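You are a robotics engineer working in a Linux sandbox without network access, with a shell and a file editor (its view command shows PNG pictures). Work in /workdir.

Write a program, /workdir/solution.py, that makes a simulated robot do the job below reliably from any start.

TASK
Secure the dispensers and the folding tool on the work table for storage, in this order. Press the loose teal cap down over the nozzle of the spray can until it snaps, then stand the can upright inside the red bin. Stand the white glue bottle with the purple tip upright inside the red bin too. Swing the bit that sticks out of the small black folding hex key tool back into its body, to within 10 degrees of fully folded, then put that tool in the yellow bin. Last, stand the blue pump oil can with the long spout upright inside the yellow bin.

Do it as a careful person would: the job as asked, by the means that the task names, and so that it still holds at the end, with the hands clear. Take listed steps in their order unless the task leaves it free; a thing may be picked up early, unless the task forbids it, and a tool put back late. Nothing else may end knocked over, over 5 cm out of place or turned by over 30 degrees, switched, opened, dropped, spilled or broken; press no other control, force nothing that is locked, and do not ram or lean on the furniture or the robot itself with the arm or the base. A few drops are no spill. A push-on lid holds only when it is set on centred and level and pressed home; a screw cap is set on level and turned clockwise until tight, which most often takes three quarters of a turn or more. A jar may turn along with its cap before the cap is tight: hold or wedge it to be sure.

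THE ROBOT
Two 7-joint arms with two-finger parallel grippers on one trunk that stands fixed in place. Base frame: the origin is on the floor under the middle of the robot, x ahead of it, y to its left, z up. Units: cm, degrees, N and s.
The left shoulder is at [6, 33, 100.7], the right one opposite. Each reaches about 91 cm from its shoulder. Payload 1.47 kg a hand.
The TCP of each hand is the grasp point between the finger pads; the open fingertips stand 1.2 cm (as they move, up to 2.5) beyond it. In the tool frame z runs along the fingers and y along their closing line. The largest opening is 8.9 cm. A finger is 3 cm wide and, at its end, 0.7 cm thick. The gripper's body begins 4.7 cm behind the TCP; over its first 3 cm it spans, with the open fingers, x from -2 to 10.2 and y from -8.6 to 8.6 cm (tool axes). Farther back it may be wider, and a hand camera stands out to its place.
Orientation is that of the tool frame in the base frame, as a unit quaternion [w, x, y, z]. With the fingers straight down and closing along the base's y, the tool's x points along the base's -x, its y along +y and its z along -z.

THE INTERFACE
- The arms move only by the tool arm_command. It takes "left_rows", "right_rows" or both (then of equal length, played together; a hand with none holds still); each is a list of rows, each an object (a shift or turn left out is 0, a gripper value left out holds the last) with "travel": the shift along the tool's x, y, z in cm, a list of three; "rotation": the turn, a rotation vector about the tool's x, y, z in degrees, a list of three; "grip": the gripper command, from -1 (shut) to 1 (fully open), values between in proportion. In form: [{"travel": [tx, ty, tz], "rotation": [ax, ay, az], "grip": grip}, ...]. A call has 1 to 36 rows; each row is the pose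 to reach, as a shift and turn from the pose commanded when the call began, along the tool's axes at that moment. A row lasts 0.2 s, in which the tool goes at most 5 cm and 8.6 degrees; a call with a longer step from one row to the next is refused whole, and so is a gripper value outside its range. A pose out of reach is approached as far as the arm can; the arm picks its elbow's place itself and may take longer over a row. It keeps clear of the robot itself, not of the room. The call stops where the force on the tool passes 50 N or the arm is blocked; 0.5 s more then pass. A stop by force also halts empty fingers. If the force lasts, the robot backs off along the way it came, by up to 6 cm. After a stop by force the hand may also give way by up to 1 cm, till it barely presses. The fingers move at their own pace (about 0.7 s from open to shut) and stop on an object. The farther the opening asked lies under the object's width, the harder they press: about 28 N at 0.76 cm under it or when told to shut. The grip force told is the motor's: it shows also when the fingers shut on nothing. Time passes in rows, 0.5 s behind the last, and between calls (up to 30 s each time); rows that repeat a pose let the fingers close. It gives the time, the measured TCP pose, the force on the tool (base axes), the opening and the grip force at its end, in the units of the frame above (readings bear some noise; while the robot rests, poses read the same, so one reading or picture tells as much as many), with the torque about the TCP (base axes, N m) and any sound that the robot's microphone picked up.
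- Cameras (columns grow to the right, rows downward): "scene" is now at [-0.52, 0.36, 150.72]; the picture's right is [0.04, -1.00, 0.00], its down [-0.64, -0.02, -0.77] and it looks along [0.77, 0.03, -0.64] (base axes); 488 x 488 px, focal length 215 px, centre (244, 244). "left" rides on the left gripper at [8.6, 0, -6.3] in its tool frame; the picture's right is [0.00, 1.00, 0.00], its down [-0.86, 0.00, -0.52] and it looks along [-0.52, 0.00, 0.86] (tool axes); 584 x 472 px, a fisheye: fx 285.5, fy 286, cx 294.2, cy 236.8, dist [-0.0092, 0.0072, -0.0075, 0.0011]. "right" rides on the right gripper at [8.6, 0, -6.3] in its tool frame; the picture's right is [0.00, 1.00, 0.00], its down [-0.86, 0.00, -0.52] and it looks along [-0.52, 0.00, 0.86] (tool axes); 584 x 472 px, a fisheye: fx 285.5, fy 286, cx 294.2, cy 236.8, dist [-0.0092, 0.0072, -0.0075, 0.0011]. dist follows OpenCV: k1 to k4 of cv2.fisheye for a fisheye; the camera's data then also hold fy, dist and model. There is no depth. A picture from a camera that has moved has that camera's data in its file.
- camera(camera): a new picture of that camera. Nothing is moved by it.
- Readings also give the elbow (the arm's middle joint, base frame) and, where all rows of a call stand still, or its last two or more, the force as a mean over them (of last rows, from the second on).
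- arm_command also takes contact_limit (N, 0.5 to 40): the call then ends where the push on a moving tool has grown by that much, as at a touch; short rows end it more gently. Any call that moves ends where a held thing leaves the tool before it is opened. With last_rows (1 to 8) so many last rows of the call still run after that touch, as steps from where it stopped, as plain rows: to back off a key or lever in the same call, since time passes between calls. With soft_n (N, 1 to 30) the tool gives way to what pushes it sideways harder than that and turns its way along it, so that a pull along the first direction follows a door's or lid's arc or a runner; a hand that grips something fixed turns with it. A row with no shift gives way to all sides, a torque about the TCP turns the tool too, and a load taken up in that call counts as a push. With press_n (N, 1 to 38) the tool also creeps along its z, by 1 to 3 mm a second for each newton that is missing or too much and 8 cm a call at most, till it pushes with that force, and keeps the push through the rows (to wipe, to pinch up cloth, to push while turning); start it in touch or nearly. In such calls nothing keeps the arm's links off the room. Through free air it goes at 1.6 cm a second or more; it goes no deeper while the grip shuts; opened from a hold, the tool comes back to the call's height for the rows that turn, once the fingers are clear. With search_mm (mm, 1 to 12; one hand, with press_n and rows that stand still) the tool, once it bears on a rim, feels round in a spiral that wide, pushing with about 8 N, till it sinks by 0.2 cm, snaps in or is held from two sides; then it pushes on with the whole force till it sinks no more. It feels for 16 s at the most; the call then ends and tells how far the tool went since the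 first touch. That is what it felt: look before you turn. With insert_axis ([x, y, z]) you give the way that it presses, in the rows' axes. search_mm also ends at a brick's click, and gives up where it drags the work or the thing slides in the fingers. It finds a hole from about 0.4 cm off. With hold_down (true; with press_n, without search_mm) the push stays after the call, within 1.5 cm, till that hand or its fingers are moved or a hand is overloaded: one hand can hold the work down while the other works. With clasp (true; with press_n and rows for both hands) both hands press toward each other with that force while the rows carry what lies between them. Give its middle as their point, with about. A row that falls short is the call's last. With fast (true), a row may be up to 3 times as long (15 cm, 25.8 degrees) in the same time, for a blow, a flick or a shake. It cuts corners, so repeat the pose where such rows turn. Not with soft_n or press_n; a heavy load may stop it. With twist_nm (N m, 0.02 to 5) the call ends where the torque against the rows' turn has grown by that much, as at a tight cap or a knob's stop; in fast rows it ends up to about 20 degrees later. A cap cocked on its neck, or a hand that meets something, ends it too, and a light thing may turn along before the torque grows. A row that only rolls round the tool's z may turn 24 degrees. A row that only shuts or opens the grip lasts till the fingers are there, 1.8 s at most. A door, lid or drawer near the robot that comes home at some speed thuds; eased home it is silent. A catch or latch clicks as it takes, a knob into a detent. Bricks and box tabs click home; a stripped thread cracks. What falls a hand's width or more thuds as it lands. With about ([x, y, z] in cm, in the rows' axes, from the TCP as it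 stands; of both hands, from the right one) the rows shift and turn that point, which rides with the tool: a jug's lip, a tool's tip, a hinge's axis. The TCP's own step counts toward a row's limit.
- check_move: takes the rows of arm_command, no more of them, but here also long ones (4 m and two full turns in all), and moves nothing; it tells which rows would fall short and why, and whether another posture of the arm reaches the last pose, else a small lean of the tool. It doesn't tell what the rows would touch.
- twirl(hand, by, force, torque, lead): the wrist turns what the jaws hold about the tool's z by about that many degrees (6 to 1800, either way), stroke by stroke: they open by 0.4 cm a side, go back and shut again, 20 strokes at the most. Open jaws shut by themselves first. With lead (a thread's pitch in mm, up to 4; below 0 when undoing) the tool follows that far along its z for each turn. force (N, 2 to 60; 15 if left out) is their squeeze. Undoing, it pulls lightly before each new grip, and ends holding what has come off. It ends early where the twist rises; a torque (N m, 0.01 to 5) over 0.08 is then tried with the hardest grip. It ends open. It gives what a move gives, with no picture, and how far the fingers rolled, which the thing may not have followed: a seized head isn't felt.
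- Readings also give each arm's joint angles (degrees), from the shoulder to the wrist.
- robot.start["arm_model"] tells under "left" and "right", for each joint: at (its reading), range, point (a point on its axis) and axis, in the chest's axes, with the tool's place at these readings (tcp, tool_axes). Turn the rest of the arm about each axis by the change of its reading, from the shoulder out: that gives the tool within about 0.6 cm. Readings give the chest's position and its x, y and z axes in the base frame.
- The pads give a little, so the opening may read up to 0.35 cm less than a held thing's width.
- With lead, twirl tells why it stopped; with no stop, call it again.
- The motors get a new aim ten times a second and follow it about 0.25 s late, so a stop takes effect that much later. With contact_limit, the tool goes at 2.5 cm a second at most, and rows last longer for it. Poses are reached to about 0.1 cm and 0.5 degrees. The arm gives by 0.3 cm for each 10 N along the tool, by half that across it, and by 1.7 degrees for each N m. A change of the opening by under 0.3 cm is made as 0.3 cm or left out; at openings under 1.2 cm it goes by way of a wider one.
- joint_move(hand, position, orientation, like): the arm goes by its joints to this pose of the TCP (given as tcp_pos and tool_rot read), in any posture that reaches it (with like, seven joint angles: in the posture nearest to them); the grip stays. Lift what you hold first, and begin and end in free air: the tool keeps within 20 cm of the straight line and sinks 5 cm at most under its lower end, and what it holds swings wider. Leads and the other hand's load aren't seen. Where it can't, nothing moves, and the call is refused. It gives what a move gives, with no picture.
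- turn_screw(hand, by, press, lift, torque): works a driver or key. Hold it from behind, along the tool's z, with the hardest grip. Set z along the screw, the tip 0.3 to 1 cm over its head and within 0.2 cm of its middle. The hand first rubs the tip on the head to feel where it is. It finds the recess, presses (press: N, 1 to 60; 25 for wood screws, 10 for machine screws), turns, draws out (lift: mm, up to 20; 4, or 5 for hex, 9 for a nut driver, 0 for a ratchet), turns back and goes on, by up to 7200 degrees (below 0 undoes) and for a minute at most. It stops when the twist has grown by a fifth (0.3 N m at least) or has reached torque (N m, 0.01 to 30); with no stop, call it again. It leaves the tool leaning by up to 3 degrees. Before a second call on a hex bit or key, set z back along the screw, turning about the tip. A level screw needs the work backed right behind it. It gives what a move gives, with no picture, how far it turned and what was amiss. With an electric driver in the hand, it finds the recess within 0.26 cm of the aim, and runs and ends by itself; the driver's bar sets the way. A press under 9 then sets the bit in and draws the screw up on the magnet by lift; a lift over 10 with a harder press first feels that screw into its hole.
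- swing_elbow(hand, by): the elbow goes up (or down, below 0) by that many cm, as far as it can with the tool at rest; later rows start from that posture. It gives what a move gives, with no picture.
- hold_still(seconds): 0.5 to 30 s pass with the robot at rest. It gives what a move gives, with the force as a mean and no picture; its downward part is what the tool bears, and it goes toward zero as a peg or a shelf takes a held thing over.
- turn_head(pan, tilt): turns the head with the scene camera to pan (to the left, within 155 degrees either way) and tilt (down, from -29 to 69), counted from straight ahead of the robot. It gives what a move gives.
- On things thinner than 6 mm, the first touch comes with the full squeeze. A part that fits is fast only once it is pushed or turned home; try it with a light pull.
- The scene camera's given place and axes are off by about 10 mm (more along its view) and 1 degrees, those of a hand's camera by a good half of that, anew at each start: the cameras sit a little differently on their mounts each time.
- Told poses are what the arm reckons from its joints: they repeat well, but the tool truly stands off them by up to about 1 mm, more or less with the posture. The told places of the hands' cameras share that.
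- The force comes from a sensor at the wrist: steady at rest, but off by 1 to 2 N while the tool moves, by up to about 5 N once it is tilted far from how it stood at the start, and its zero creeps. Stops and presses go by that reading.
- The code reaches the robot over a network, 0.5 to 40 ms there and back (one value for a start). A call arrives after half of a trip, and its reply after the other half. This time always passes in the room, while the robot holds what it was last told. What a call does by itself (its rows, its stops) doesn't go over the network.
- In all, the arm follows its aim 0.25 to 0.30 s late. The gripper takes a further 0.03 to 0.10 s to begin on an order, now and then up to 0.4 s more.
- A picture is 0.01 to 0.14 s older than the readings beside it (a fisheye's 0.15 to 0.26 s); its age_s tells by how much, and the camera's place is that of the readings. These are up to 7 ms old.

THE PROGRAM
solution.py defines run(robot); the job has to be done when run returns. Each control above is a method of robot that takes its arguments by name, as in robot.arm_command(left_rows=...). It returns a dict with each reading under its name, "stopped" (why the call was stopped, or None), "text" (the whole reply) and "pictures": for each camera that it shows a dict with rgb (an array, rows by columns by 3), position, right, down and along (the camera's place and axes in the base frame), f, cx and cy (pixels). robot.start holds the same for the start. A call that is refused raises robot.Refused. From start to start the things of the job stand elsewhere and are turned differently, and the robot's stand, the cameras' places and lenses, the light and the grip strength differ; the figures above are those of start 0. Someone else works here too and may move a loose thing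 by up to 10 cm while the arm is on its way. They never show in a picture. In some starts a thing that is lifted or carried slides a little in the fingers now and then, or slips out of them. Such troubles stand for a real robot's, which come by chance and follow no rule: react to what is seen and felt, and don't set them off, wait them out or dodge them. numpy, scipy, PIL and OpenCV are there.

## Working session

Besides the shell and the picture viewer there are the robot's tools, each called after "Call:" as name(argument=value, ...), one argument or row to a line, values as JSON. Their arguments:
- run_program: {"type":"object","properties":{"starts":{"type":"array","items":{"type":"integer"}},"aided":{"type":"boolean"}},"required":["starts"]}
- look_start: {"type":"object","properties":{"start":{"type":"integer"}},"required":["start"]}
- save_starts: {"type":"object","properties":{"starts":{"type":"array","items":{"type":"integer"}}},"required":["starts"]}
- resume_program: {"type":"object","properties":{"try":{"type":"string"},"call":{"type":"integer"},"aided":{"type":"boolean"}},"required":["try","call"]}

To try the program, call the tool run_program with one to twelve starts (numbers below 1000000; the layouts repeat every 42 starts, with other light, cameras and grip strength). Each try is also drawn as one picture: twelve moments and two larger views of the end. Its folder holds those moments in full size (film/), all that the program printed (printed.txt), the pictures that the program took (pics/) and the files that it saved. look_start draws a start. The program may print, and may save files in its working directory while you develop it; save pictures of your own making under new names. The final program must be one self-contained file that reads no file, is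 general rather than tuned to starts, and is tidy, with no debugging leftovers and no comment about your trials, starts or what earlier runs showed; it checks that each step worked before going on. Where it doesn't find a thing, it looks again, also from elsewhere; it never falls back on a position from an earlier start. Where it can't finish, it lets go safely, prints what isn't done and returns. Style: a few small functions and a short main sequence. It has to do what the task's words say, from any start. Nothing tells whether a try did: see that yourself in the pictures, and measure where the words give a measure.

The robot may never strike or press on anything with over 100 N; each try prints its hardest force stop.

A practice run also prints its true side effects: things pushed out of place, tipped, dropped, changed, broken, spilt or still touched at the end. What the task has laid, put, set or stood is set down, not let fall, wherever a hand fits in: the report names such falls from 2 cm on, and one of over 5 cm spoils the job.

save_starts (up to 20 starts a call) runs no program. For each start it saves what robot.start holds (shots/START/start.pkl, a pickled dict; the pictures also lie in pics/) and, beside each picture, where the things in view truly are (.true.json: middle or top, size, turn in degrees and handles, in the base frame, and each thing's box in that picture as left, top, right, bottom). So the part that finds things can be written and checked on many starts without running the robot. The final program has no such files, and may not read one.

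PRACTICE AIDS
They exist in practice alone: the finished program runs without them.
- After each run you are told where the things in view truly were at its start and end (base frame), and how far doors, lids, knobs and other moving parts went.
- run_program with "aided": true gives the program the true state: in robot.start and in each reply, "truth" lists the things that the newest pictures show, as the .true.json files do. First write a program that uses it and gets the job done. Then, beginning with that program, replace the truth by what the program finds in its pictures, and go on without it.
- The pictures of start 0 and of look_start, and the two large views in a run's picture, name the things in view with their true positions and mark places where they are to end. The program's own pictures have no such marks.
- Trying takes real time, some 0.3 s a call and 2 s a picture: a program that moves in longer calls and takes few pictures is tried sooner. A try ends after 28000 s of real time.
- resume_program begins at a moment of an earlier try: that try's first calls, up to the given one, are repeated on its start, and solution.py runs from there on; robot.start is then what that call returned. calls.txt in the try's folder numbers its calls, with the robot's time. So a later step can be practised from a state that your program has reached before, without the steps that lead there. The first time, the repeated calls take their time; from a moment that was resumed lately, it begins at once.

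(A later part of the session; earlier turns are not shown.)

```bash
cd /workdir && cat src/h_job.py
```

```text
# ---------------------------------------------------------------- picking and placing

class Lost(Trouble):
    """A thing is not where it should be, on the table or in the fingers."""


def spare_spots(bench, name, hand, grasp, yaws=range(0, 360, 30)):
    """Poses on the free table, away from its edge and where either hand can take a thing over."""
    x, y = (bench.free - [bench.area[0] + 17, 10]).T
    costs = np.hypot(np.maximum(x / 8, -x / 3), y / 15)
    feet = np.array([[[x, y, bench.height + 1]] for x, y in bench.free])
    best = np.argsort(costs + 9 * (room(feet, bench.without(name), bench.wall) < 3))[:40]
    return options((shift(*bench.free[k], bench.height) @ turn(z=yaw), costs[k]) for k in best for yaw in yaws)


def onward_spots(bench, name, hand, grasp):
    """Spare spots, best those at which the hand on the side of the thing's target can grip it."""
    spots, costs = spare_spots(bench, name, hand, grasp)
    arm = bench.hands[int(bench.things[TARGETS[name]][1, 3] < 0)].arm
    margins = np.max([arm.solve(shift(z=HOVER) @ spots @ onward.pose)[1] for onward in GRASPS[name]], 0)
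    return spots, costs + np.clip(6 - margins, 0, 6)


def side_spots(bench, name, hand, grasp):
    """Spare spots for the cap on its side, on which it cannot roll toward the table's edge."""
    spots, costs = spare_spots(bench, name, hand, grasp, (-20, 0, 20, 160, 180, 200))
    return spots @ shift(-2.3, 0, 3.3) @ turn(y=90), costs


def homes(bench, name, hand, grasp):
    return slots(name, bench.things[TARGETS[name]])


def hover_of(name):
    return HOVER if name == 'cap' else OVER_BIN


def goals(bench, name, hand, grasp, spots):
    """Rated poses of a hand that puts a thing on one of a kind of spots."""
    around = bench.without(name, 'can') if spots is homes else bench.without(name)
    skin = skin_of(name, grasp, grasp.width + 1)
    return rate(bench, hand, spots(bench, name, hand, grasp), grasp, skin, around, hover_of(name))


def best_goal(bench, hand, spots):
    """The pose in which a hand had best put its load down, or None."""
    move = best_move(options([(hand.pose, 0)]), goals(bench, hand.load[0], hand, hand.load[1], spots))
    return move and move[2]


def best_of(plans):
    """Of plans that begin with their merit, the rest of the best one; None if none will do."""
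    merit, *rest = max(plans, key=lambda found: found[0], default=[-np.inf])
    return rest if merit > -np.inf else None


def plan(bench, name, spots, grasps=None):
    """The hand, the grasp and the hand's pose with which a thing can be taken to a spot, or None."""
    plans = []
    for hand, grasp in itertools.product(bench.hands, grasps or GRASPS[name]):
        poses, merits = rate(bench, hand, stances(name, bench.things[name]), grasp, hand_points(grasp.width + 2),
                             bench.without(name))
        if len(poses) and (move := best_move((poses, merits), goals(bench, name, hand, grasp, spots))):
            plans.append((move[0], hand, grasp, move[1]))
    return best_of(plans)


def withdraw(bench, hand, pose, rise=HOVER):
    """Take a hand straight up from a pose and on to where it is over everything."""
    hover = shift(z=rise) @ pose
    hand.glide(hover, *column(hand.arm, hover, max(bench.height + CLEAR, hover[2, 3])), step=3)


def come_over(bench, hand, name, pose, opening):
    """Bring an empty hand from above to hover over a pose, and see that the thing is still there."""
    def stays(now):
        return now is not None and apart(was, now) < 1.8 and angle(was, now) < 12

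    was, hover = bench.things[name], shift(z=HOVER) @ pose
    way = column(hand.arm, hover, bench.height + CLEAR)[::-1]
    for sure in lean_of(was) > FALLEN, True:
        bench.park(bench.other(hand))
        if 'blocked' in str(hand.swing(way[0])):
            bench.tried.append(pose)
            bench.park(hand)
            raise Lost(f'something is in the way to the {name}')
        hand.grip(opening)
        if stopped := hand.glide(*way, hover, step=2.5):
            bench.tried.append(pose)
        elif sure or stays(bench.spot(name, [hand.look()], 12)):
            return
        withdraw(bench, hand, pose)
        bench.locate(name)
        if stopped or not stays(bench.things[name]):
            raise Lost(f'the {name} is not where it was seen')


def height_of(bench, hand):
    """How high over the table a hand holds its load."""
    return place(hand.pose @ np.linalg.inv(hand.load[1].pose), BULK[hand.load[0]])[:, 2].min() - bench.height


def let_go(bench, hand, rise=HOVER, backward=False):
    """Open the fingers, draw them back along themselves if asked to, and go up."""
    name, grasp = hand.load
    bench.things[name] = upright(name, hand.pose @ np.linalg.inv(grasp.pose))
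    bench.things[name][2, 3] = bench.floor(name)
    hand.grip(max(hand.opening, grasp.width) + 1)
    hand.load = None
    if backward:
        hand.glide(hand.pose @ BACK, step=1.5)
    withdraw(bench, hand, hand.pose, rise)


def lower(bench, hand):
    """Put the load down right where it is."""
    if hand.opening > EMPTY:
        hand.glide(shift(z=-height_of(bench, hand)) @ hand.pose, step=.3, contact_limit=3)
    let_go(bench, hand)


def check_hold(bench, hand, stopped=None):
    """Make sure that the load is in the fingers; where it has slid, put it down if the table is near."""
    name, grasp = hand.load
    if stopped or abs(hand.opening - grasp.width) > .6:
        hand.rest()
        hand.sag = SLID
        if hand.opening <= EMPTY or height_of(bench, hand) < 5:
            lower(bench, hand)
            raise Lost(f'the {name} is not in the fingers')


def grab(bench, name, hand, grasp, *way):
    """Come down round a thing along a way and shut the fingers."""
    come_over(bench, hand, name, way[0], grasp.width + 2)
    if hand.glide(*way, step=1, contact_limit=5):
        bench.tried.append(way[-1])
        withdraw(bench, hand, way[0])
        draw_out(bench, name)
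        raise Lost(f'something is in the way to the {name}')
    hand.grip(0)
    hand.load, hand.sag = (name, grasp), 0


def pick(bench, name, hand, grasp, pose):
    """Grip a thing and see that it comes along."""
    grab(bench, name, hand, grasp, pose)
    bench.tried.append(pose)
    check_hold(bench, hand)
    check_hold(bench, hand, hand.glide(shift(z=LOW) @ pose, step=1))


def plan_righting(bench, name):
    """The hand, the grasp and the hand's way with which a fallen thing is best stood up, or None."""
    def worst(hand, poses, width):
        """For each row of poses, the merit of its worst."""
        flat, skin = poses.reshape(-1, 4, 4), hand_points(width + 1.2)
        merits = merits_of(bench, hand, shift(z=-.25) @ flat, skin, around, (0,)) - flat[:, 2, 2]
        return merits.reshape(poses.shape[:2]).min(1)

    pose, around, starts, plans = bench.things[name], bench.without(name), [], []
    ways, costs = options(rightings(name, pose, bench.floor(name)))
    gaps, inset = room(place(ways[:, 2:], BULK[name]), around, bench.wall), ways[:, -1, 0, 3] - bench.area[0]
    costs += 2 * np.maximum(1.5 - gaps, 0).mean(1) + np.maximum(9 - inset, 0) / 3 + 9 * (inset < 4)
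    ways, costs = (x[np.argsort(costs + 9 * (gaps[:, -1] < .3))[:50]] for x in (ways, costs))
    for hand, (rank, (neck, width)) in itertools.product(bench.hands, enumerate(NECKS[name])):
        grasps, extra = neck_grasps(name, pose, neck, width)
        first = pose @ grasps[:, 0]
        merits = worst(hand, np.stack([first, first @ BACK, shift(z=HOVER) @ first @ BACK], 1), width)
        starts += [(merit, hand, grasp, width) for merit, grasp in zip(merits - extra - rank / 2, grasps)]
    for merit, hand, grasp, width in sorted(starts, key=lambda found: -found[0])[:50]:
        poses = ways @ spread(grasp, 4)[[0, 1, 2, 3, 3, 3, 3]]
        merits = merit + worst(hand, np.concatenate([poses, poses[:, -1:] @ BACK], 1), width) - costs
        plans.append((merits.max(), hand, Grasp(grasp[1], width, 0), poses[np.argmax(merits)]))
    return best_of(plans)


def stand_up(bench, name, hand, grasp, way):
    """Raise a fallen thing by its neck, lightly held at first, and let go once it rests upright."""
    grab(bench, name, hand, grasp, way[0] @ BACK, way[0])
    for opening, part in (hand.opening - .2, way[1:4]), (0, way[4:]):
        hand.grip(opening)
        if hand.opening <= EMPTY or hand.glide(*part, step=2, contact_limit=20):
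            break
    else:
        hand.rest()
        hand.glide(shift(z=-5) @ hand.pose, step=.3, contact_limit=3)
    let_go(bench, hand, backward=True)


def way_to(bench, hand, goal):
    """The rows to a goal that keep the load lowest and farthest from the table's edge."""
    def risk(rows):
        feet = (rows @ np.linalg.inv(grasp.pose))[:, :3, 3] - [bench.area[0], 0, bench.height]
        fall = np.clip((feet[:, 2] - 3) / 8, .15, 1) * np.clip(3 - feet[:, 0] / 7, 1, 3) + 3 * (feet[:, 0] < 3)
        return fall.sum() + 10 * np.clip(1 - hand.arm.solve(rows)[1] / 4, 0, 3).sum()

    name, grasp = hand.load
    skin, skyline = skin_of(name, grasp, grasp.width), bench.skyline(name) + hand.sag
    direct, swell = arc(hand.arm, hand.pose, goal), np.minimum(3 - abs(np.linspace(-3, 3, 50)), 1)
    ways = [low_way(np.array([shift(bulge * part) for part in swell]) @ direct, skin, skyline)
            for bulge in range(-8, 25, 4)]
    return within_reach(hand.arm, min(ways, key=risk), grasp)


def carry(bench, hand, goal):
    for _ in range(3):
        target = shift(z=hand.sag) @ goal
        stopped = apart(hand.pose, target) > .5 and hand.follow(way_to(bench, hand, target))
        check_hold(bench, hand, stopped)
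        if not stopped:
            return
    name = hand.load[0]
    lower(bench, hand)
    raise Lost(f'the arm is stopped while it carries the {name}')


def set_down(bench, hand, pose, rise, slack):
    """Bring the load to a pose and let go once it rests; gives False if it does not, or too high."""
    carry(bench, hand, shift(z=LOW) @ pose)
    touched = hand.glide(shift(z=-1.5) @ pose, step=.3, contact_limit=3)
    check_hold(bench, hand)
    if touched and hand.pose[2, 3] - pose[2, 3] < slack + hand.sag:
        let_go(bench, hand, rise)
        return True
    hand.glide(shift(z=rise) @ pose, step=2)
    hand.sag = SLID
    return False


def put_aside(bench, hand, spots=spare_spots):
    """Put the load on a spare spot."""
    for _ in range(4):
        goal = best_goal(bench, hand, spots)
        if goal is None:
            break
        if set_down(bench, hand, goal, HOVER, slack=3):
            return
        bench.free = bench.free[np.linalg.norm(bench.free - goal[:2, 3], axis=1) > 8]
    raise Trouble(f'there is no place to put the {hand.load[0]} down')


def target_stays(bench, hand, hover):
    """Look past the load at its target, if need be also from over it, and take down its place."""
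    name, grasp = hand.load
    target, views = TARGETS[name], []
    back = shift(*-10 * np.cross(hover[:3, 1], [0, 0, -1]) + [0, 0, 5]) @ hover
    for pose in hand.pose, hover, back:
        carry(bench, hand, pose)
        views.append(hand.look(place(np.linalg.inv(grasp.pose), BULK[name])))
        now = bench.spot(target, views, 13)
        if now is not None and apart(bench.things[target], now) < .9:
            return True
    if now is not None:
        bench.note(target, now)
    return False


def put_home(bench, hand):
    """Take the load to its target, following that if it has been moved; gives whether it worked."""
    name = hand.load[0]
    rise = hover_of(name)
    for _ in range(3):
        goal = best_goal(bench, hand, homes)
        if goal is not None and target_stays(bench, hand, shift(z=rise) @ goal):
            return set_down(bench, hand, goal, rise, slack=1.2 if name == 'cap' else 3)
    return False


def relocate(bench, name, spots=spare_spots):
    """Take a thing to one of a kind of spots; gives False if no hand can."""
    if found := plan(bench, name, spots):
        pick(bench, name, *found)
        put_aside(bench, found[0], spots)
    return bool(found)


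def make_room(bench, name):
    """Move a small thing that stands near this one, and is not stowed yet, out of the way."""
    bench.free = bench.free[np.linalg.norm(bench.free - bench.things[name][:2, 3], axis=1) > NEAR]
    for other in sorted(bench.without(name), key=lambda other: apart(bench.things[other], bench.things[name])):
        if other in GRASPS and not bench.stowed(other) and apart(bench.things[other], bench.things[name]) < NEAR:
            bench.locate(other)
            if relocate(bench, other):
                return
    raise Trouble(f'no hand can get at the {name}')


def plan_dragging(bench, name):
    """The hand, its pose and the pull that take a lying thing to open table, or None.

    The tool on its edge is pulled across its length, so that it tips over; a round thing is pulled
    along it, so that it does not roll away. On a curved top the fingers press behind the middle.
    """
    pose, around, plans = bench.things[name], bench.without(name), []
    body = place(pose, BULK[name])
    middle = body.mean(0)
    foot = shift(*middle[:2]) @ turn(z=yaw_of(pose) + 90 if name == 'tool' else yaw_of(leaning(pose)))
    top = min(body[:, 2].max(), middle[2] + 4)
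    presses = ((.6, 15), (.6, 30), (1.3, 45)) if name == 'tool' else ((-1, 15), (-1, 30), (-1, 45))
    flat = name == 'glue' or lean_of(pose) < FALLEN
    bearings = range(0, 360, 30) if flat else (-30, 0, 30, 150, 180, 210)
    for hand, bearing, length in itertools.product(bench.hands, bearings, (4, 7)):
        frame = foot @ turn(z=bearing)
        pull = shift(*frame[:3, 0] * length)
        poses, costs = options((frame @ shift(off) @ turn(z=yaw) @ press_at(top, tilt).pose, tilt / 40)
                               for yaw in range(0, 360, 30) for off, tilt in presses)
        merits = np.min([merits_of(bench, hand, ends, hand_points(0), around, (HOVER, 0))
                         for ends in (poses, pull @ poses)], 0) - costs
        if merits.max() > -np.inf and room(place(pull, body), around, bench.wall) > .5:
            best = poses[np.argmax(merits)]
            ring = place(pull @ foot, lathe((6 if name == 'tool' else 11, bench.height + 1)))
            merit = merits.max() + 3 * room(ring[:, None], around, bench.wall).mean() + length / 4
            merit -= np.linalg.norm(bench.free - ring.mean(0)[:2], axis=1).min() / 3
            merit -= max(bench.area[0] + 12 - ring[:, 0].mean(), 0)
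            merit -= 2 * shortfall(pull[None], body, bench.height + bench.clutter)[0]
            merit -= sum(2 * (apart(pull @ best, end) < 4) for end in bench.tried)
            plans.append((merit, hand, best, pull))
    return best_of(plans)


def drag(bench, name, hand, pose, pull):
    """Draw a thing along with the shut fingertips on its top."""
    come_over(bench, hand, name, pose, 0)
    bench.tried.append(pull @ pose)
    if hand.glide(shift(z=-1.5) @ pose, step=.3, contact_limit=3):
        hand.glide(pull @ hand.pose, step=.3, press_n=4)
        bench.things[name] = pull @ bench.things[name]
    withdraw(bench, hand, hand.pose)


def draw_out(bench, name):
    """Drag a thing that lies hemmed in toward open table; gives False if that cannot be done."""
    lies = name == 'tool' or name in NECKS and lean_of(bench.things[name]) > 65
    if found := lies and plan_dragging(bench, name):
        drag(bench, name, *found)
    return bool(found)


def liftable(bench, name):
    return name == 'cap' or lean_of(bench.things[name]) < 25


def rearrange(bench, name):
    """Bring a thing that no hand can take where it has to go into a better state or place."""
    if liftable(bench, name) and relocate(bench, name, onward_spots):
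        return
    if found := name in NECKS and lean_of(bench.things[name]) > FALLEN and plan_righting(bench, name):
        stand_up(bench, name, *found)
    elif not draw_out(bench, name):
        make_room(bench, name)


def move(bench, name):
    """Take a thing to its home, or do what has to come before that; gives whether it is home."""
    if found := liftable(bench, name) and plan(bench, name, homes):
        pick(bench, name, *found)
        if put_home(bench, found[0]):
            return True
        put_aside(bench, found[0])
    else:
        rearrange(bench, name)
    return False


# ---------------------------------------------------------------- the steps of the job

def come_to_cap(bench, grasps, yaws, opening):
    """Hover over the cap on the can; gives the hand and the pose to go down to."""
    choices = options((bench.things['capped can'] @ turn(z=yaw), 0) for yaw in yaws)
    plans = [(merit, hand, pose) for hand, grasp in itertools.product(bench.hands, grasps)
             for pose, merit in zip(*rate(bench, hand, choices, grasp, hand_points(opening),
                                          bench.without('capped can')))]
    if not plans:
        raise Trouble('no hand can get at the cap')
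    hand, pose = best_of(plans)
    come_over(bench, hand, 'capped can', pose, opening)
    return hand, pose


def press_cap(bench):
    """Press on the cap with shut fingers, and harder if no snap has been heard."""
    hand, pose = come_to_cap(bench, PRESSES, range(0, 360, 15), 0)
    hand.glide(shift(z=2) @ pose)
    hand.glide(shift(z=-3) @ pose, step=.15, contact_limit=18)
    if not bench.heard('snap'):
        hand.glide(shift(z=-3) @ pose, step=.15, contact_limit=20)
    withdraw(bench, hand, pose)


def centre_cap(bench, heading):
    """Line the cap up with the can by closing the fingers lightly on both."""
    yaws = [heading + side + yaw for side in (0, 180) for yaw in range(-30, 31, 15)]
    hand, pose = come_to_cap(bench, GRASPS['capped can'], yaws, 8.8)
    if not hand.glide(pose, step=1, contact_limit=5):
        hand.grip(6)
        hand.grip(8.8)
    withdraw(bench, hand, pose)


def fetch_cap(bench):
    """Bring the cap to the can; one that is upside down is first laid on its side."""
    views, pose = bench.locate('cap'), bench.things['cap']
    if lean_of(pose) > FALLEN or hollow_sign(views, pose) < .25:
        move(bench, 'cap')
    elif not relocate(bench, 'cap', side_spots):
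        rearrange(bench, 'cap')


def cap_is_on(bench):
    """Look whether the cap is on the can, and take the two down as one thing or as two."""
    if 'capped can' in bench.things:
        bench.things['can'] = bench.things['cap'] = bench.things.pop('capped can')
    views = bench.locate('can')
    if share(views, 'teal', place(bench.things['can'], [lathe((2, 15), (2, 17))])).mean() > .6:
        del bench.things['cap']
        bench.things['capped can'] = bench.things.pop('can')
    return 'capped can' in bench.things


def cap_can(bench):
    """Set the cap on the can and press it until it snaps."""
    presses = 0
    for _ in range(16):
        with contextlib.suppress(Lost):
            if not cap_is_on(bench):
                fetch_cap(bench)
                continue
            if presses:
                centre_cap(bench, 90 * presses + 45)
            press_cap(bench)
            if bench.heard('snap'):
                return
            presses += 1
    raise Trouble('the cap could not be snapped on the can')


# The shut fingertips of the pushing hand, in the tool's frame: they come over the bit, push it
# down and round the hinge, and end under the body.
SWEEP = np.array([shift(*HINGE) @ shift(ahead, 0, up) @ turn(y=-55) @ shift(z=-finger_reach(0)) for ahead, up in (
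    (13, 1), (7, 4.2), (3.2, 4.2), (3.2, 0), (2.9, -1.3), (2.3, -2.3), (1.2, -3), (-1, -3.2), (-3.2, -3))])
FOLDED = 1.8    # how far the fingertips rise from there to a bit that is all the way in
BIT_SEEN, KEYS_SEEN = .17, .21


def upper_side(upturned):
    """The tool's own frame in that of the tool as it lies."""
    return shift(z=HINGE[2]) @ turn(x=180 * upturned) @ shift(z=-HINGE[2])


def tipped_up(bench, holder, grasp, spots, upturned):
    """Over each spot, the lowest pose of the tool, nose up, in which it can be folded; and its cost."""
    pushes, pusher = upper_side(upturned) @ SWEEP[[0, 2, 5, -1]], bench.other(holder)
    skin = np.vstack([BULK['tool'], place(grasp.pose, hand_points(4.1)[::5]), *place(pushes, hand_points(0)[::5])])
    skyline, frames, costs = bench.skyline('tool') - LOW + 1, [], []
    for pitch in (0, 20, 40) if upturned else (45, 57, 68):
        poses = spots @ turn(y=-pitch)
        poses[:, 2, 3] += shortfall(poses, skin, skyline)
        margins = np.min([holder.arm.solve(poses @ grasp.pose)[1], pusher.arm.solve(poses @ pushes[-1])[1],
                          pusher.arm.solve(shift(z=ABOVE) @ poses @ pushes[0])[1]], 0)
        frames.append(poses)
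        costs.append((poses[:, 2, 3] - bench.height) / 3 + np.maximum(10 - margins, 0))
    return np.array(frames)[np.argmin(costs, 0), range(len(spots))], np.min(costs, 0)


def folding_spots(bench, name, hand, grasp, upturned):
    """Spare spots on which the tool's hinge points toward the other hand, and it can be folded."""
    spots, costs = spare_spots(bench, name, hand, grasp, np.arange(-30, 31, 15) - 90 * hand.arm.sign)
    if upturned:
        grasp = TAIL_GRASPS[0]
        costs -= merits_of(bench, hand, spots @ grasp.pose, hand_points(6.1), bench.without(name), (HOVER, 0))
    costs += tipped_up(bench, hand, grasp, spots, upturned)[1]
    return spots, np.where(costs < 25, costs, np.inf)


def sweep(pusher, frame):
    """Swing the bit round and press it in; gives whether it went in all the way."""
    way = frame @ SWEEP
    if pusher.glide(*way[1:], step=.7, contact_limit=8):
        pusher.glide(*way[max(np.argmin(apart(way, pusher.pose)) - 1, 0)::-1], step=1)
        return False
    pusher.glide(frame @ shift(z=3) @ SWEEP[-1], step=.2, contact_limit=4)
    depth = apart(way[-1], pusher.pose)
    pusher.glide(way[-1], step=.25)     # a sudden release could jolt the bit out again
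    pusher.glide(way[-1] @ BACK, way[0], step=2)
    return abs(depth - FOLDED) < .45


def fold(bench, holder, spot, upturned):
    """Tip the tool up over a spot and fold it with the other hand; gives whether the bit is felt to be in."""
    pusher, grasp = bench.other(holder), holder.load[1]
    tipped = tipped_up(bench, holder, grasp, spot[None] @ np.linalg.inv(grasp.pose), upturned)[0][0]
    ready = tipped @ upper_side(upturned) @ SWEEP[0]
    carry(bench, holder, shift(z=LOW) @ spot)
    pusher.grip(0)
    carry(bench, holder, tipped @ grasp.pose)
    stopped = pusher.swing(shift(z=ABOVE) @ ready) or pusher.glide(ready, step=2, contact_limit=8)
    folded = not stopped and sweep(pusher, tipped @ upper_side(upturned))
    pusher.glide(shift(z=ABOVE) @ ready)
    bench.park(pusher)
    check_hold(bench, holder)
    return folded


def fold_tool(bench, spots, upturned):
    """Pick the tool up and fold it, or do what has to come before that; gives whether it is folded."""
    flat = lean_of(bench.things['tool']) < FALLEN
    if found := flat and plan(bench, 'tool', spots, TAIL_GRASPS if upturned else None):
        pick(bench, 'tool', *found)
        return fold(bench, found[0], best_goal(bench, found[0], spots), upturned)
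    if not (flat and upturned and relocate(bench, 'tool', spots)):
        rearrange(bench, 'tool')
    return False


def is_home(bench, name):
    return bench.inside(name, TARGETS[name]) and lean_of(bench.things[name]) < FALLEN


def stow_tool(bench):
    """Fold the tool and set it down in its bin; it is folded anew after a fall, unless on its back."""
    folded = shaken = placed = False
    for _ in range(30):
        bench.locate('yellow bin')
        views, pose = bench.locate('tool'), bench.things['tool']
        upturned = key_sign(views, pose, -1) > KEYS_SEEN
        folded = folded and (upturned or not shaken) and bit_sign(views, pose) < BIT_SEEN
        if folded and placed and is_home(bench, 'tool'):
            return
        spots = functools.partial(folding_spots, upturned=upturned)
        try:
            placed = folded and move(bench, 'tool')
            folded, shaken = folded or fold_tool(bench, spots, upturned), False
            for hand in bench.busy():
                placed = folded and put_home(bench, hand)
                if not placed:
                    put_aside(bench, hand, spots)
        except Lost:
            placed, shaken = False, True
    raise Trouble('the tool could not be folded and put in the yellow bin')


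def stow(bench, name):
    """Set a thing down in its bin, and again until it is seen to stand there."""
    for _ in range(15):
        bench.locate(TARGETS[name])
        bench.locate(name)
        with contextlib.suppress(Lost):
            if move(bench, name) and bench.locate(name) and is_home(bench, name):
                return
    raise Trouble(f'the {name} could not be put in the {TARGETS[name]}')


def stow_glue(bench):
    """Stow the glue, and see that the can beside it has stayed upright."""
    stow(bench, 'glue')
    bench.locate('capped can')
    if not is_home(bench, 'capped can'):
        stow(bench, 'capped can')


def clear_hands(bench):
    """Set down whatever is still held, and take the hands away."""
    for set_free in put_aside, lower:
        for hand in bench.busy():
            with contextlib.suppress(Trouble, hand.robot.Refused):
                set_free(bench, hand)
    for hand in bench.hands:
        with contextlib.suppress(Trouble, hand.robot.Refused):
            bench.park(hand)


def run(robot):
    bench = Bench(robot)
    steps = [('finding the things', Bench.survey),
             ('capping the spray can', cap_can),
             ('standing the can in the red bin', lambda bench: stow(bench, 'capped can')),
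             ('standing the glue in the red bin', stow_glue),
             ('folding the tool and putting it in the yellow bin', stow_tool),
             ('standing the oil can in the yellow bin', lambda bench: stow(bench, 'oil can'))]
    for done, (_, step) in enumerate(steps):
        try:
            step(bench)
        except Exception as trouble:    # whatever it is, the hands have to let go safely
            print(f'Stopped: {trouble}. Not done:', '; '.join(what for what, _ in steps[done:]))
            break
    clear_hands(bench)
```

```bash
cd /workdir && grep -n "oil can" runs/051_start140/log.txt | cut -c1-200 | head -70; cat runs/051_start140/printed.txt | tail -20 | cut -c1-300
```

```text
3:[43 48s]   see oil can n10 q 0.78 [ 79.94 -54.78  71.63] face 0.83/0.00 yaw 63 tilt 4  err [0.16 0.28] -3.3 ttilt 0
108:[224 314s]   see oil can n2 q 0.77 [ 79.85 -54.96  71.63] face 0.67/0.04 yaw 66 tilt 1 moved 0.2 err [0.07 0.09] -0.2 ttilt 0
109:[224 314s]   see fallen oil can n2 q 0.79 lean 3 ttilt 0 err [-0.06 -0.08 -0.36]
110:[224 314s] plan oil can homes NONE (0s)
111:[224 314s] plan oil can onward_spots right grasp [2] gap 0.8 (1s)
112:[229 325s]   see oil can n1 q 0.69 [ 79.81 -54.98  71.63] face 0.01/0.09 yaw 86 tilt 1 moved 0.0 err [0.03 0.07] 20.3 ttilt 0
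113:[236 331s]   see oil can n2 q 0.78 [ 79.83 -54.94  71.63] face 0.72/0.04 yaw 66 tilt 1 moved 0.0 err [0.05 0.11] -0.3 ttilt 0
114:[236 331s]   see fallen oil can n2 q 0.78 lean 1 ttilt 0 err [-0.03 -0.01 -0.24]
115:[241 343s] grab raised Lost('something is in the way to the oil can')
116:[241 343s] pick raised Lost('something is in the way to the oil can')
118:[255 360s]   see oil can n2 q 0.76 [ 79.66 -55.28  71.63] face 0.69/0.04 yaw 60 tilt 0 moved 0.4 err [0.07 0.13] 0.8 ttilt 0
119:[255 360s]   see fallen oil can n2 q 0.76 lean 1 ttilt 0 err [ 0.02  0.04 -0.23]
120:[255 360s] plan oil can homes NONE (0s)
121:[255 360s] plan oil can onward_spots right grasp [2] gap 2.2 (1s)
122:[260 370s]   see oil can n1 q 0.70 [ 79.69 -55.32  71.63] face 0.01/0.10 yaw 79 tilt 1 moved 0.0 err [0.09 0.1 ] 20.0 ttilt 0
123:[267 377s]   see oil can n2 q 0.78 [ 79.64 -55.29  71.63] face 0.70/0.03 yaw 60 tilt 0 moved 0.0 err [0.04 0.12] 0.7 ttilt 0
124:[267 377s]   see fallen oil can n2 q 0.78 lean 0 ttilt 0 err [ 0.01  0.05 -0.18]
125:[272 390s] grab raised Lost('something is in the way to the oil can')
126:[272 390s] pick raised Lost('something is in the way to the oil can')
128:[286 406s]   see oil can n2 q 0.74 [ 79.54 -55.46  71.63] face 0.71/0.04 yaw 56 tilt 1 moved 0.2 err [0.01 0.14] 0.1 ttilt 0
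129:[286 406s]   see fallen oil can n2 q 0.75 lean 0 ttilt 0 err [-0.05  0.06 -0.18]
130:[286 406s] plan oil can homes NONE (0s)
131:[286 406s] plan oil can onward_spots right grasp [2] gap 3.0 (1s)
132:[291 417s]   see oil can n1 q 0.70 [ 79.58 -55.5   71.63] face 0.00/0.09 yaw 76 tilt 1 moved 0.1 err [0.05 0.09] 20.2 ttilt 0
133:[298 425s]   see oil can n2 q 0.76 [ 79.53 -55.48  71.63] face 0.72/0.04 yaw 56 tilt 0 moved 0.0 err [0.01 0.12] 0.3 ttilt 0
134:[298 425s]   see fallen oil can n2 q 0.76 lean 0 ttilt 0 err [-0.05  0.06 -0.14]
135:[303 438s] grab raised Lost('something is in the way to the oil can')
136:[303 438s] pick raised Lost('something is in the way to the oil can')
138:[317 454s]   see oil can n2 q 0.75 [ 79.35 -55.72  71.63] face 0.71/0.04 yaw 51 tilt 0 moved 0.3 err [0.03 0.13] 0.5 ttilt 0
139:[317 454s]   see fallen oil can n2 q 0.74 lean 0 ttilt 0 err [-0.01  0.1  -0.14]
140:[317 454s] plan oil can homes NONE (0s)
141:[317 454s] plan oil can onward_spots right grasp [2] gap 3.0 (1s)
142:[322 464s]   see oil can n1 q 0.70 [ 79.24 -55.7   71.63] face 0.05/0.00 yaw 62 tilt 1 moved 0.1 err [-0.08  0.15] 10.8 ttilt 0
143:[324 469s] grab raised Lost('something is in the way to the oil can')
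144:[324 469s] pick raised Lost('something is in the way to the oil can')
146:[338 486s]   see oil can n2 q 0.74 [ 79.2  -55.93  71.63] face 0.81/0.04 yaw 47 tilt 0 moved 0.3 err [0.02 0.05] 0.1 ttilt 0
147:[338 486s]   see fallen oil can n2 q 0.75 lean 2 ttilt 0 err [-0.02 -0.04 -0.09]
148:[338 486s] plan oil can homes NONE (0s)
149:[338 486s] plan oil can onward_spots right grasp [1] gap 3.0 (1s)
150:[343 498s]   see oil can n1 q 0.75 [ 79.23 -56.01  71.63] face 0.01/0.03 yaw 45 tilt 0 moved 0.1 err [ 0.05 -0.03] -2.0 ttilt 0
151:[345 501s] grab raised Lost('something is in the way to the oil can')
152:[345 501s] pick raised Lost('something is in the way to the oil can')
154:[359 519s]   see oil can n2 q 0.74 [ 79.03 -56.06  71.63] face 0.84/0.02 yaw 44 tilt 0 moved 0.2 err [-0.06  0.02] 0.1 ttilt 0
155:[359 519s]   see fallen oil can n2 q 0.78 lean 1 ttilt 0 err [-0.04 -0.04 -0.06]
156:[359 519s] plan oil can homes NONE (0s)
157:[359 519s] plan oil can onward_spots right grasp [1] gap 3.0 (1s)
158:[364 530s]   see oil can n1 q 0.61 [ 79.12 -56.02  71.63] face 0.08/0.12 yaw 49 tilt 1 moved 0.1 err [0.03 0.06] 5.1 ttilt 0
159:[366 534s] grab raised Lost('something is in the way to the oil can')
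160:[366 534s] pick raised Lost('something is in the way to the oil can')
162:[380 550s]   see oil can n2 q 0.73 [ 78.97 -56.14  71.63] face 0.84/0.03 yaw 42 tilt 0 moved 0.1 err [-0.08  0.11] 0.2 ttilt 0
163:[380 550s]   see fallen oil can n2 q 0.74 lean 0 ttilt 0 err [-0.07  0.06 -0.06]
164:[380 550s] plan oil can homes NONE (0s)
165:[380 550s] plan oil can onward_spots right grasp [2] gap 3.0 (1s)
166:[385 561s]   see oil can n1 q 0.70 [ 78.93 -56.14  71.63] face 0.10/0.00 yaw 52 tilt 1 moved 0.0 err [-0.13  0.12] 10.0 ttilt 0
167:[387 566s] grab raised Lost('something is in the way to the oil can')
168:[387 566s] pick raised Lost('something is in the way to the oil can')
170:[401 584s]   see oil can n2 q 0.79 [ 78.58 -56.32  71.63] face 0.87/0.05 yaw 34 tilt 0 moved 0.4 err [-0.13  0.16] 0.3 ttilt 0
171:[401 584s]   see fallen oil can n2 q 0.75 lean 0 ttilt 0 err [-0.09  0.09 -0.02]
172:[401 584s] plan oil can homes NONE (0s)
173:[401 584s] plan oil can onward_spots right grasp [2] gap 3.0 (1s)
174:[406 595s]   see oil can n1 q 0.72 [ 78.6  -56.32  71.63] face 0.07/0.00 yaw 42 tilt 1 moved 0.0 err [-0.11  0.15] 7.9 ttilt 0
175:[408 598s] grab raised Lost('something is in the way to the oil can')
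176:[408 598s] pick raised Lost('something is in the way to the oil can')
178:[422 615s]   see oil can n2 q 0.76 [ 78.54 -56.34  71.63] face 0.88/0.08 yaw 33 tilt 1 moved 0.0 err [-0.09  0.18] 0.1 ttilt 0
179:[422 615s]   see fallen oil can n2 q 0.79 lean 1 ttilt 0 err [-0.09  0.07  0.02]
180:[422 615s] plan oil can homes NONE (0s)
181:[422 615s] plan oil can onward_spots right grasp [1] gap 3.0 (1s)
182:[427 625s]   see oil can n1 q 0.64 [ 78.65 -56.37  71.63] face 0.10/0.11 yaw 37 tilt 1 moved 0.1 err [0.02 0.15] 4.1 ttilt 0
183:[429 629s] grab raised Lost('something is in the way to the oil can')
184:[429 629s] pick raised Lost('something is in the way to the oil can')
Stopped: the oil can could not be put in the yellow bin. Not done: standing the oil can in the yellow bin
```

View /workdir/runs/051_start140/film.png

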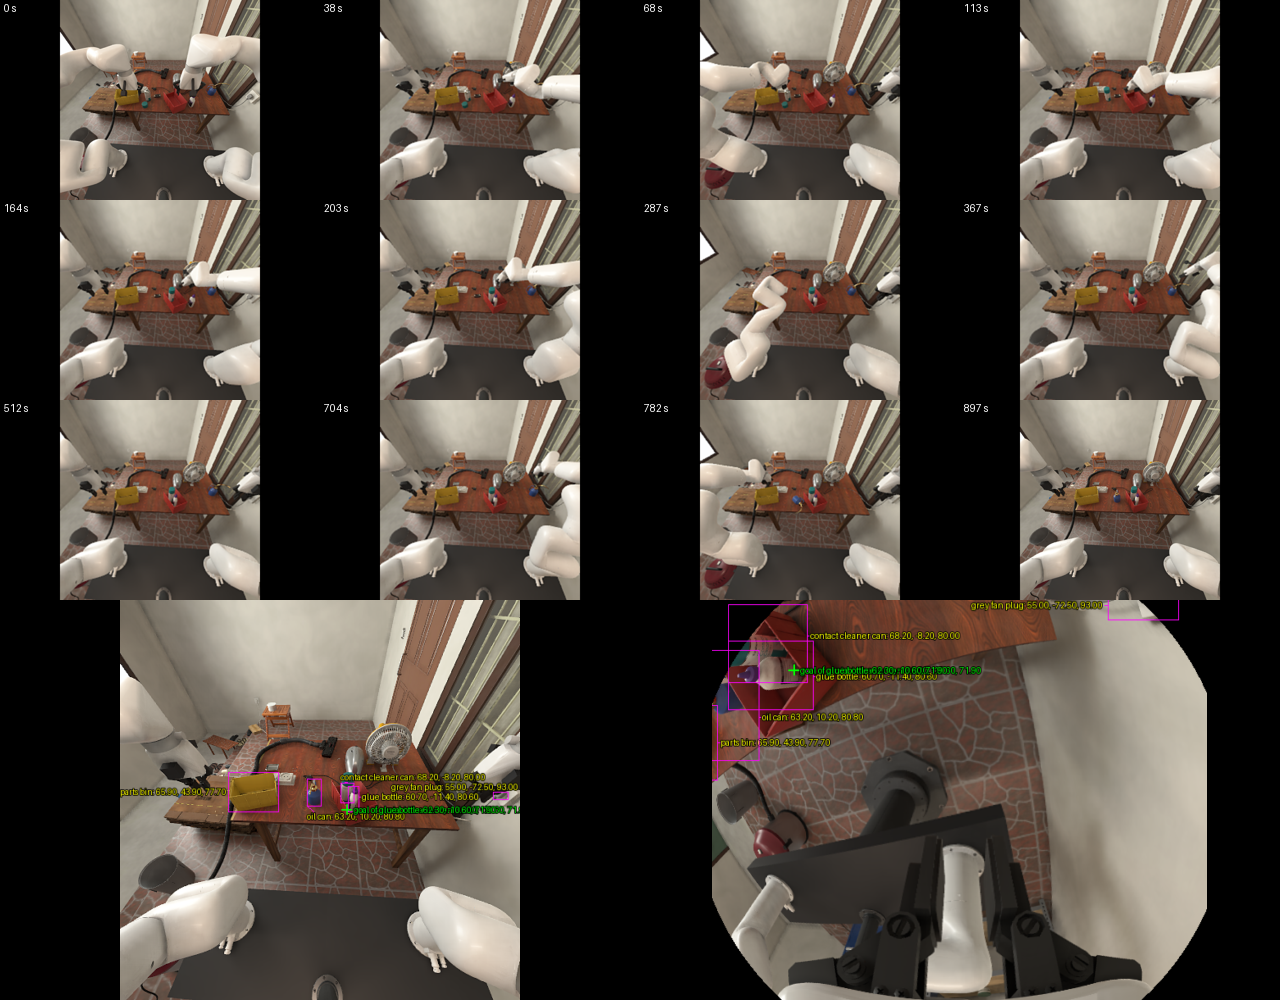

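```bash
cd /workdir && cat src/a_head.py src/c_hand.py src/d_arm.py src/e_rig.py
```

```text
"""Cap the spray can, fold the hex key tool and put four things away in two bins.

Lengths are in cm, angles in degrees; a pose is a 4 x 4 matrix in the base frame.
"""
import contextlib
import functools
import itertools
from collections import namedtuple

import cv2
import numpy as np
from scipy.ndimage import binary_fill_holes, gaussian_filter
from scipy.optimize import least_squares
from scipy.spatial import ConvexHull
from scipy.spatial.transform import Rotation, Slerp


class Trouble(Exception):
    """A step did not work."""


# ---------------------------------------------------------------- geometry

def shift(x=0.0, y=0.0, z=0.0):
    pose = np.eye(4)
    pose[:3, 3] = x, y, z
    return pose


def turn(x=0.0, y=0.0, z=0.0):
    pose = np.eye(4)
    pose[:3, :3] = Rotation.from_rotvec([x, y, z], degrees=True).as_matrix()
    return pose


def place(pose, points):
    """Points given in the frame of a pose (or of a stack of poses), in the outer frame."""
    return np.asarray(points) @ np.swapaxes(pose[..., :3, :3], -1, -2) + pose[..., None, :3, 3]


def yaw_of(pose):
    return np.degrees(np.arctan2(pose[1, 0], pose[0, 0]))


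def lean_of(pose):
    return np.degrees(np.arccos(np.clip(pose[..., 2, 2], -1, 1)))


def apart(a, b):
    return np.linalg.norm((a - b)[..., :3, 3], axis=-1)


def pointing(heading, tilt):
    """Fingers down, then raised by tilt toward heading, with the camera on the upper side."""
    return turn(z=heading) @ turn(y=-tilt) @ turn(x=180)


def lathe(*profile):
    """Points of a round body, from (radius, height) pairs."""
    angles = np.radians(np.arange(0, 360, 7.5))
    return np.array([(r * np.cos(a), r * np.sin(a), z) for r, z in profile for a in angles])


def tube(a, b):
    """Points of a piece of the oil can's spout."""
    ball = lathe(*((.38 * np.cos(t), .38 * np.sin(t)) for t in np.linspace(-1.5, 1.5, 7)))[::4]
    return np.vstack([ball + a, ball + b])


def block(*levels):
    """Corners of a box, from (half length, half width, height) triples."""
    return np.array([(a * i, b * j, z) for a, b, z in levels for i in (-1, 1) for j in (-1, 1)])


# ---------------------------------------------------------------- what things look like
# A thing's frame lies in the middle of its foot. Its x points to a bin's low front, to the
# hex tool's hinge and to the oil can's handle.

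WOOD_HUE = 15   # in warmer light, the warm hues are shifted back until the table has this one
HUES = {'red': (-14, 7, .55), 'wood': (7, 27, .33), 'brass': (27, 55, .3), 'yellow': (33, 55, .5),
        'teal': (155, 198, .25), 'blue': (208, 240, .28), 'purple': (255, 310, .28)}
CAP_SEAT = 13.0     # height of the cap's lower edge once it has snapped on
BIN_FLOOR = 0.4
ROUND = ('cap', 'can', 'capped can')
TARGETS = {'cap': 'can', 'capped can': 'red bin', 'glue': 'red bin', 'tool': 'yellow bin',
           'oil can': 'yellow bin'}
HINGE = np.array([3.35, 0.0, 1.1])
SPOUT = np.array([(-1, 0, 14.7), (-2, 0, 16.1), (-4, 0, 17.4), (-6, 0, 17.9), (-8, 0, 18.2),
                  (-10, 0, 18.2), (-11.8, 0, 18.2)])
BIN = [block((11.4, 7.1, 0), (11.55, 7.25, 6.6)), block((.1, 7.1, 0), (.4, 7.4, 12.5)) - [11.3, 0, 0],
       *(block((11.4, .1, 0), (11.7, .4, 12.5)) + [0, y, 0] for y in (-7, 7))]
SHOULDER = np.vstack([lathe((1.4, 12.9)), *(lathe((2.1, 7.5), (2.1, 9.3)) + [x, 0, 0] for x in (-1.2, 1.2))])
CAP = lathe((3.28, 0), (3.2, 4.35), (3.0, 4.6))

# Convex parts, each with its colour.
OUTLINES = {
    'cap': [('teal', CAP)],
    'can': [('tin', lathe((3.3, .2), (3.3, 12.6), (2.7, 13.6), (1.6, 14.6)))],
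    'capped can': [('teal', CAP + [0, 0, CAP_SEAT]), ('pale', lathe((3.3, .2), (3.3, CAP_SEAT)))],
    'glue': [('purple', lathe((1.5, 13), (1.5, 14.7), (.2, 16.8))), ('pale', SHOULDER)],
    'tool': [('grey', block((3.6, 1.95, .7), (3.6, 1.95, 1.8)))],
    'tool on edge': [('grey', block((3.7, .95, .2), (3.7, .95, 3.9)))],
    'oil can': [('blue', lathe((3.9, .2), (3.9, 7), (2, 9.3))),
                ('brass', lathe((1.95, 9.4), (1.95, 11.1))),
                ('brass', tube(*SPOUT[:2])), ('brass', tube(*SPOUT[3::2]))],
    'red bin': [('red', part) for part in BIN],
    'yellow bin': [('yellow', part) for part in BIN],
}
BANDS = {'capped can': [('teal', lathe((3.3, .6), (3.3, 1.9)))]}     # they tell which way a thing lies
# Level cuts (colour, height, half length, half width); a cut as long as it is wide is round.
CUTS = {
    'cap': [('teal', .5, 3.2, 3.2), ('teal', 4.3, 3.2, 3.2)],
    'can': [('tin', 3, 3.2, 3.2), ('tin', 7, 3.2, 3.2), ('tin', 11, 3.2, 3.2), ('pale', 14, 2, 2)],
    'capped can': [('pale', 5, 3.2, 3.2), ('teal', 13.5, 3.2, 3.2), ('teal', 17.3, 3.2, 3.2)],
    'glue': [('purple', 13, 1.5, 1.5), ('purple', 14.6, 1.5, 1.5)],
    'tool': [('grey', 1.2, 3.8, 2), ('dark', 1.2, 3.8, 2)],
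    'tool on edge': [('grey', 1, 3.8, 1.1), ('grey', 3.4, 3.8, 1.1)],
    'oil can': [('blue', 1, 3.8, 3.8), ('blue', 6.5, 3.8, 3.8)],
    'red bin': [('red', .5, 11.4, 7.1), ('red', 12, 11.7, 7.4)],
    'yellow bin': [('yellow', .5, 11.4, 7.1), ('yellow', 12, 11.7, 7.4)],
}


def finger_reach(opening):
    """How far the fingertips stand beyond the TCP; they swing out as they shut."""
    return np.sqrt(5.5 ** 2 - (opening / 2 - .9) ** 2) - 3.0


def hand_parts(opening):
    """The hand as convex parts of eight corners each, in the tool frame; the fingers come first."""
    def level(x0, x1, y0, y1, z):
        return [(x0, y0, z), (x0, y1, z), (x1, y0, z), (x1, y1, z)]

    pad, tip, knee = opening / 2, finger_reach(opening), 5.6 + opening / 3
    finger = [level(-1.5, 1.5, pad, pad + .75, tip) + level(-1.5, 1.5, pad, pad + 1.6, tip - 1.6),
              level(-1.5, 1.5, pad, pad + 1.6, tip - 1.6) + level(-1.5, 1.5, pad, pad + 1.8, tip - 4.6),
              level(-1.2, 1.2, pad, pad + 1.8, tip - 4.6) + level(-1.2, 1.2, 2, knee, tip - 7.2)]
    body = [level(-2.6, 2.7, -5, 5, -4.6) + level(-3, 3.2, -5.3, 5.3, -9.5),
            level(-3, 3.2, -5.3, 5.3, -9.5) + level(-3.8, 3.8, -4.4, 4.4, -15),
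            level(-1.2, 1.2, -knee, knee, tip - 7.2) + level(-1.2, 1.2, -5.5, 5.5, -9.5),
            level(-6, -3, -2, 2, -8.1) + level(-6, -3, -2, 2, -12),
            level(8.8, 10, -1.8, 1.8, -6.2) + level(6.7, 11.4, -1.8, 1.8, -9.3),
            level(3, 10, -1.5, 1.5, -10.1) + level(3, 8, -1.5, 1.5, -12.5),
            level(-4.5, 4.5, -4.5, 4.5, -15) + level(-5.5, 5.5, -5.5, 5.5, -28)]
    return np.concatenate([finger, np.array(finger) * [1, -1, 1], body])


@functools.cache
def hand_points(opening):
    """Points on the hand's skin, close enough together to test for collisions."""
    skin = []
    for part in hand_parts(opening):
        grid = part.reshape(2, 2, 2, 3)
        for axis in range(3):
            near, far = grid.take(0, axis), grid.take(1, axis)
            grid = np.linspace(near, far, 2 + int(abs(far - near).max() / 1.2), axis=axis)
        skin += [grid.take([0, -1], axis).reshape(-1, 3) for axis in range(3)]
    return np.unique(np.vstack(skin).round(2), axis=0)


class Arm:
    """The kinematics of one arm, held with its elbow up."""

    def __init__(self, start, hand):
        model = start['arm_model'][hand]
        chest, tool = shift(*start['chest position']), shift(*model['tcp'])
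        chest[:3, :3] = np.transpose(start['chest axes'])
        tool[:3, :3] = Rotation.from_matrix(np.transpose(model['tool_axes'])).as_matrix()
        self.at, self.tool = np.array(model['at']), chest @ tool
        self.points = place(chest, model['point'])
        self.axes = np.array(model['axis']) @ chest[:3, :3].T
        self.sign = np.sign(self.points[0, 1])

    def azimuth(self, pose):
        offset = pose[..., :3, 3] - self.points[0]
        return np.degrees(np.arctan2(offset[..., 1], offset[..., 0]))

    def forward(self, joints):
        """Tool poses and Jacobians for a stack of joint angles."""
        pose, points, axes = np.tile(np.eye(4), (len(joints), 1, 1)), [], []
        for point, axis, angles in zip(self.points, self.axes, (joints - self.at).T):
            points.append(place(pose, [point])[:, 0])
            axes.append(pose[:, :3, :3] @ axis)
            step = np.tile(np.eye(4), (len(joints), 1, 1))
            step[:, :3, :3] = Rotation.from_rotvec(np.outer(angles, axis), degrees=True).as_matrix()
            step[:, :3, 3] = point - step[:, :3, :3] @ point
            pose = pose @ step
        pose = pose @ self.tool
        swing = np.cross(axes, pose[:, :3, 3] - np.array(points)) / 30
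        return pose, np.concatenate([swing, axes], 2).transpose(1, 2, 0)

    def solve(self, poses):
        """Joint angles for a stack of poses, and their margin to stops and singular postures."""
        joints = np.tile([0., 20, 0, 100, 0, 70, 0], (len(poses), 1))
        joints[:, 0] = self.azimuth(poses) * self.axes[0, 2]
        for _ in range(24):
            now, jacobian = self.forward(joints)
            jacobian[:, :, 2] = 0
            twist = Rotation.from_matrix(poses[:, :3, :3] @ now[:, :3, :3].transpose(0, 2, 1))
            error = np.c_[(poses - now)[:, :3, 3] / 30, twist.as_rotvec()]
            normal = jacobian.transpose(0, 2, 1) @ jacobian + 1e-3 * np.eye(7)
            step = np.linalg.solve(normal, jacobian.transpose(0, 2, 1) @ error[..., None])[..., 0]
            joints += np.degrees(step) / np.maximum(1, 2.5 * abs(step).max(1, keepdims=True))
        joints = (joints + 180) % 360 - 180
        j = joints.T
        margin = np.min([j[1] + 70, j[3] - 30, 160 - j[3], 110 - abs(j[4]), j[5] - 10, 150 - j[5],
                         172 - abs(j[6]), 2 * (22 + self.sign * poses[:, 1, 3])], 0)
        return joints, np.where(np.linalg.norm(error, axis=1) < .005, margin, -99)


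# ---------------------------------------------------------------- moving

def angle(a, b):
    """By how much two poses, or stacks of poses, are turned against each other."""
    return np.degrees(np.arccos(np.clip(((a * b)[..., :3, :3].sum((-1, -2)) - 1) / 2, -1, 1)))


def mileage(poses):
    """How far along a way each of its poses lies; a turn of 1.7 degrees counts as a cm."""
    steps = np.maximum(apart(poses[1:], poses[:-1]), angle(poses[1:], poses[:-1]) / 1.7)
    return np.r_[0, np.cumsum(steps + 1e-5)]


def spread(poses, count):
    """So many evenly spaced poses on the straight ways from the first of the poses to the last."""
    marks, found = mileage(poses), np.tile(np.eye(4), (count, 1, 1))
    at = np.linspace(0, marks[-1], count)
    found[:, :3, :3] = Slerp(marks, Rotation.from_matrix(poses[:, :3, :3]))(at).as_matrix()
    found[:, :3, 3] = np.transpose([np.interp(at, marks, line) for line in poses[:, :3, 3].T])
    return found


def path(poses, step=4.0):
    """Rows that lead through the poses, at most step cm apart."""
    poses = np.array(poses)
    return spread(poses, int(mileage(poses)[-1] / step) + 2)[1:]


class Hand:
    """One arm with its gripper and its camera."""

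    def __init__(self, robot, side):
        self.robot, self.side, self.arm = robot, side, Arm(robot.start, side)
        self.mount, self.heard = np.zeros(6), ''
        self.load = None    # the name of what the hand holds, and its grasp
        self.sag = 0        # how much lower than gripped it may hang
        self.read(robot.start)

    def read(self, reply):
        w, *xyz = reply[self.side + '_tool_rot']
        self.pose = shift(*reply[self.side + '_tcp_pos'])
        self.pose[:3, :3] = Rotation.from_quat([*xyz, w]).as_matrix()
        self.opening, self.reply = reply[self.side + '_grip_width'], reply
        self.force = np.array(reply[self.side + '_ft_force'])
        self.heard += reply['text'].partition('heard:')[2]
        return reply['stopped']

    def command(self, rows, **options):
        return self.read(self.robot.arm_command(**{self.side + '_rows': rows}, **options))

    def follow(self, rows, **options):
        """Go through the poses, one in each row; gives the reason if the arm was stopped."""
        for first in range(0, len(rows), 32):
            part = np.concatenate([path([self.pose, rows[first]], 4.5)[:-1], rows[first:first + 32]])
            steps = np.linalg.inv(self.pose) @ part
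            twists = Rotation.from_matrix(steps[:, :3, :3]).as_rotvec(degrees=True)
            stopped = self.command([{'travel': pose[:3, 3].tolist(), 'rotation': twist.tolist()}
                                    for pose, twist in zip(steps, twists)], **options)
            if stopped or mileage(np.array([self.pose, part[-1]]))[-1] > 4:
                return stopped or 'out of reach'

    def glide(self, *poses, step=4.0, **options):
        return self.follow(path([self.pose, *poses], step), **options)

    def swing(self, pose):
        """Go by the joints to a pose in free air."""
        *xyz, w = Rotation.from_matrix(pose[:3, :3]).as_quat()
        joints = self.arm.solve(pose[None])[0][0]
        try:
            stopped = self.read(self.robot.joint_move(hand=self.side, position=pose[:3, 3].tolist(),
                                                      orientation=[w, *xyz], like=joints.tolist()))
        except self.robot.Refused:
            way = self.arm.forward(np.linspace(self.reply[self.side + '_joint angles'], joints, 16))[0]
            way[:, 2, 3] = np.maximum(way[:, 2, 3], min(self.pose[2, 3], pose[2, 3]))
            stopped = self.glide(*way[1:-1], pose)
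        if stopped and 'force' in stopped:
            raise Trouble(f'the {self.side} arm has met something on its way')
        return stopped

    def grip(self, opening):
        self.command([{'grip': float(np.clip(opening / 8.89 * 2 - 1, -1, 1))}])

    def rest(self):
        self.read(self.robot.hold_still(seconds=.5))

    def look(self, hidden=None):
        self.rest()
        picture = self.robot.camera(camera=self.side)['pictures'][self.side]
        return View(picture, self.mount, self.opening, hidden)
```

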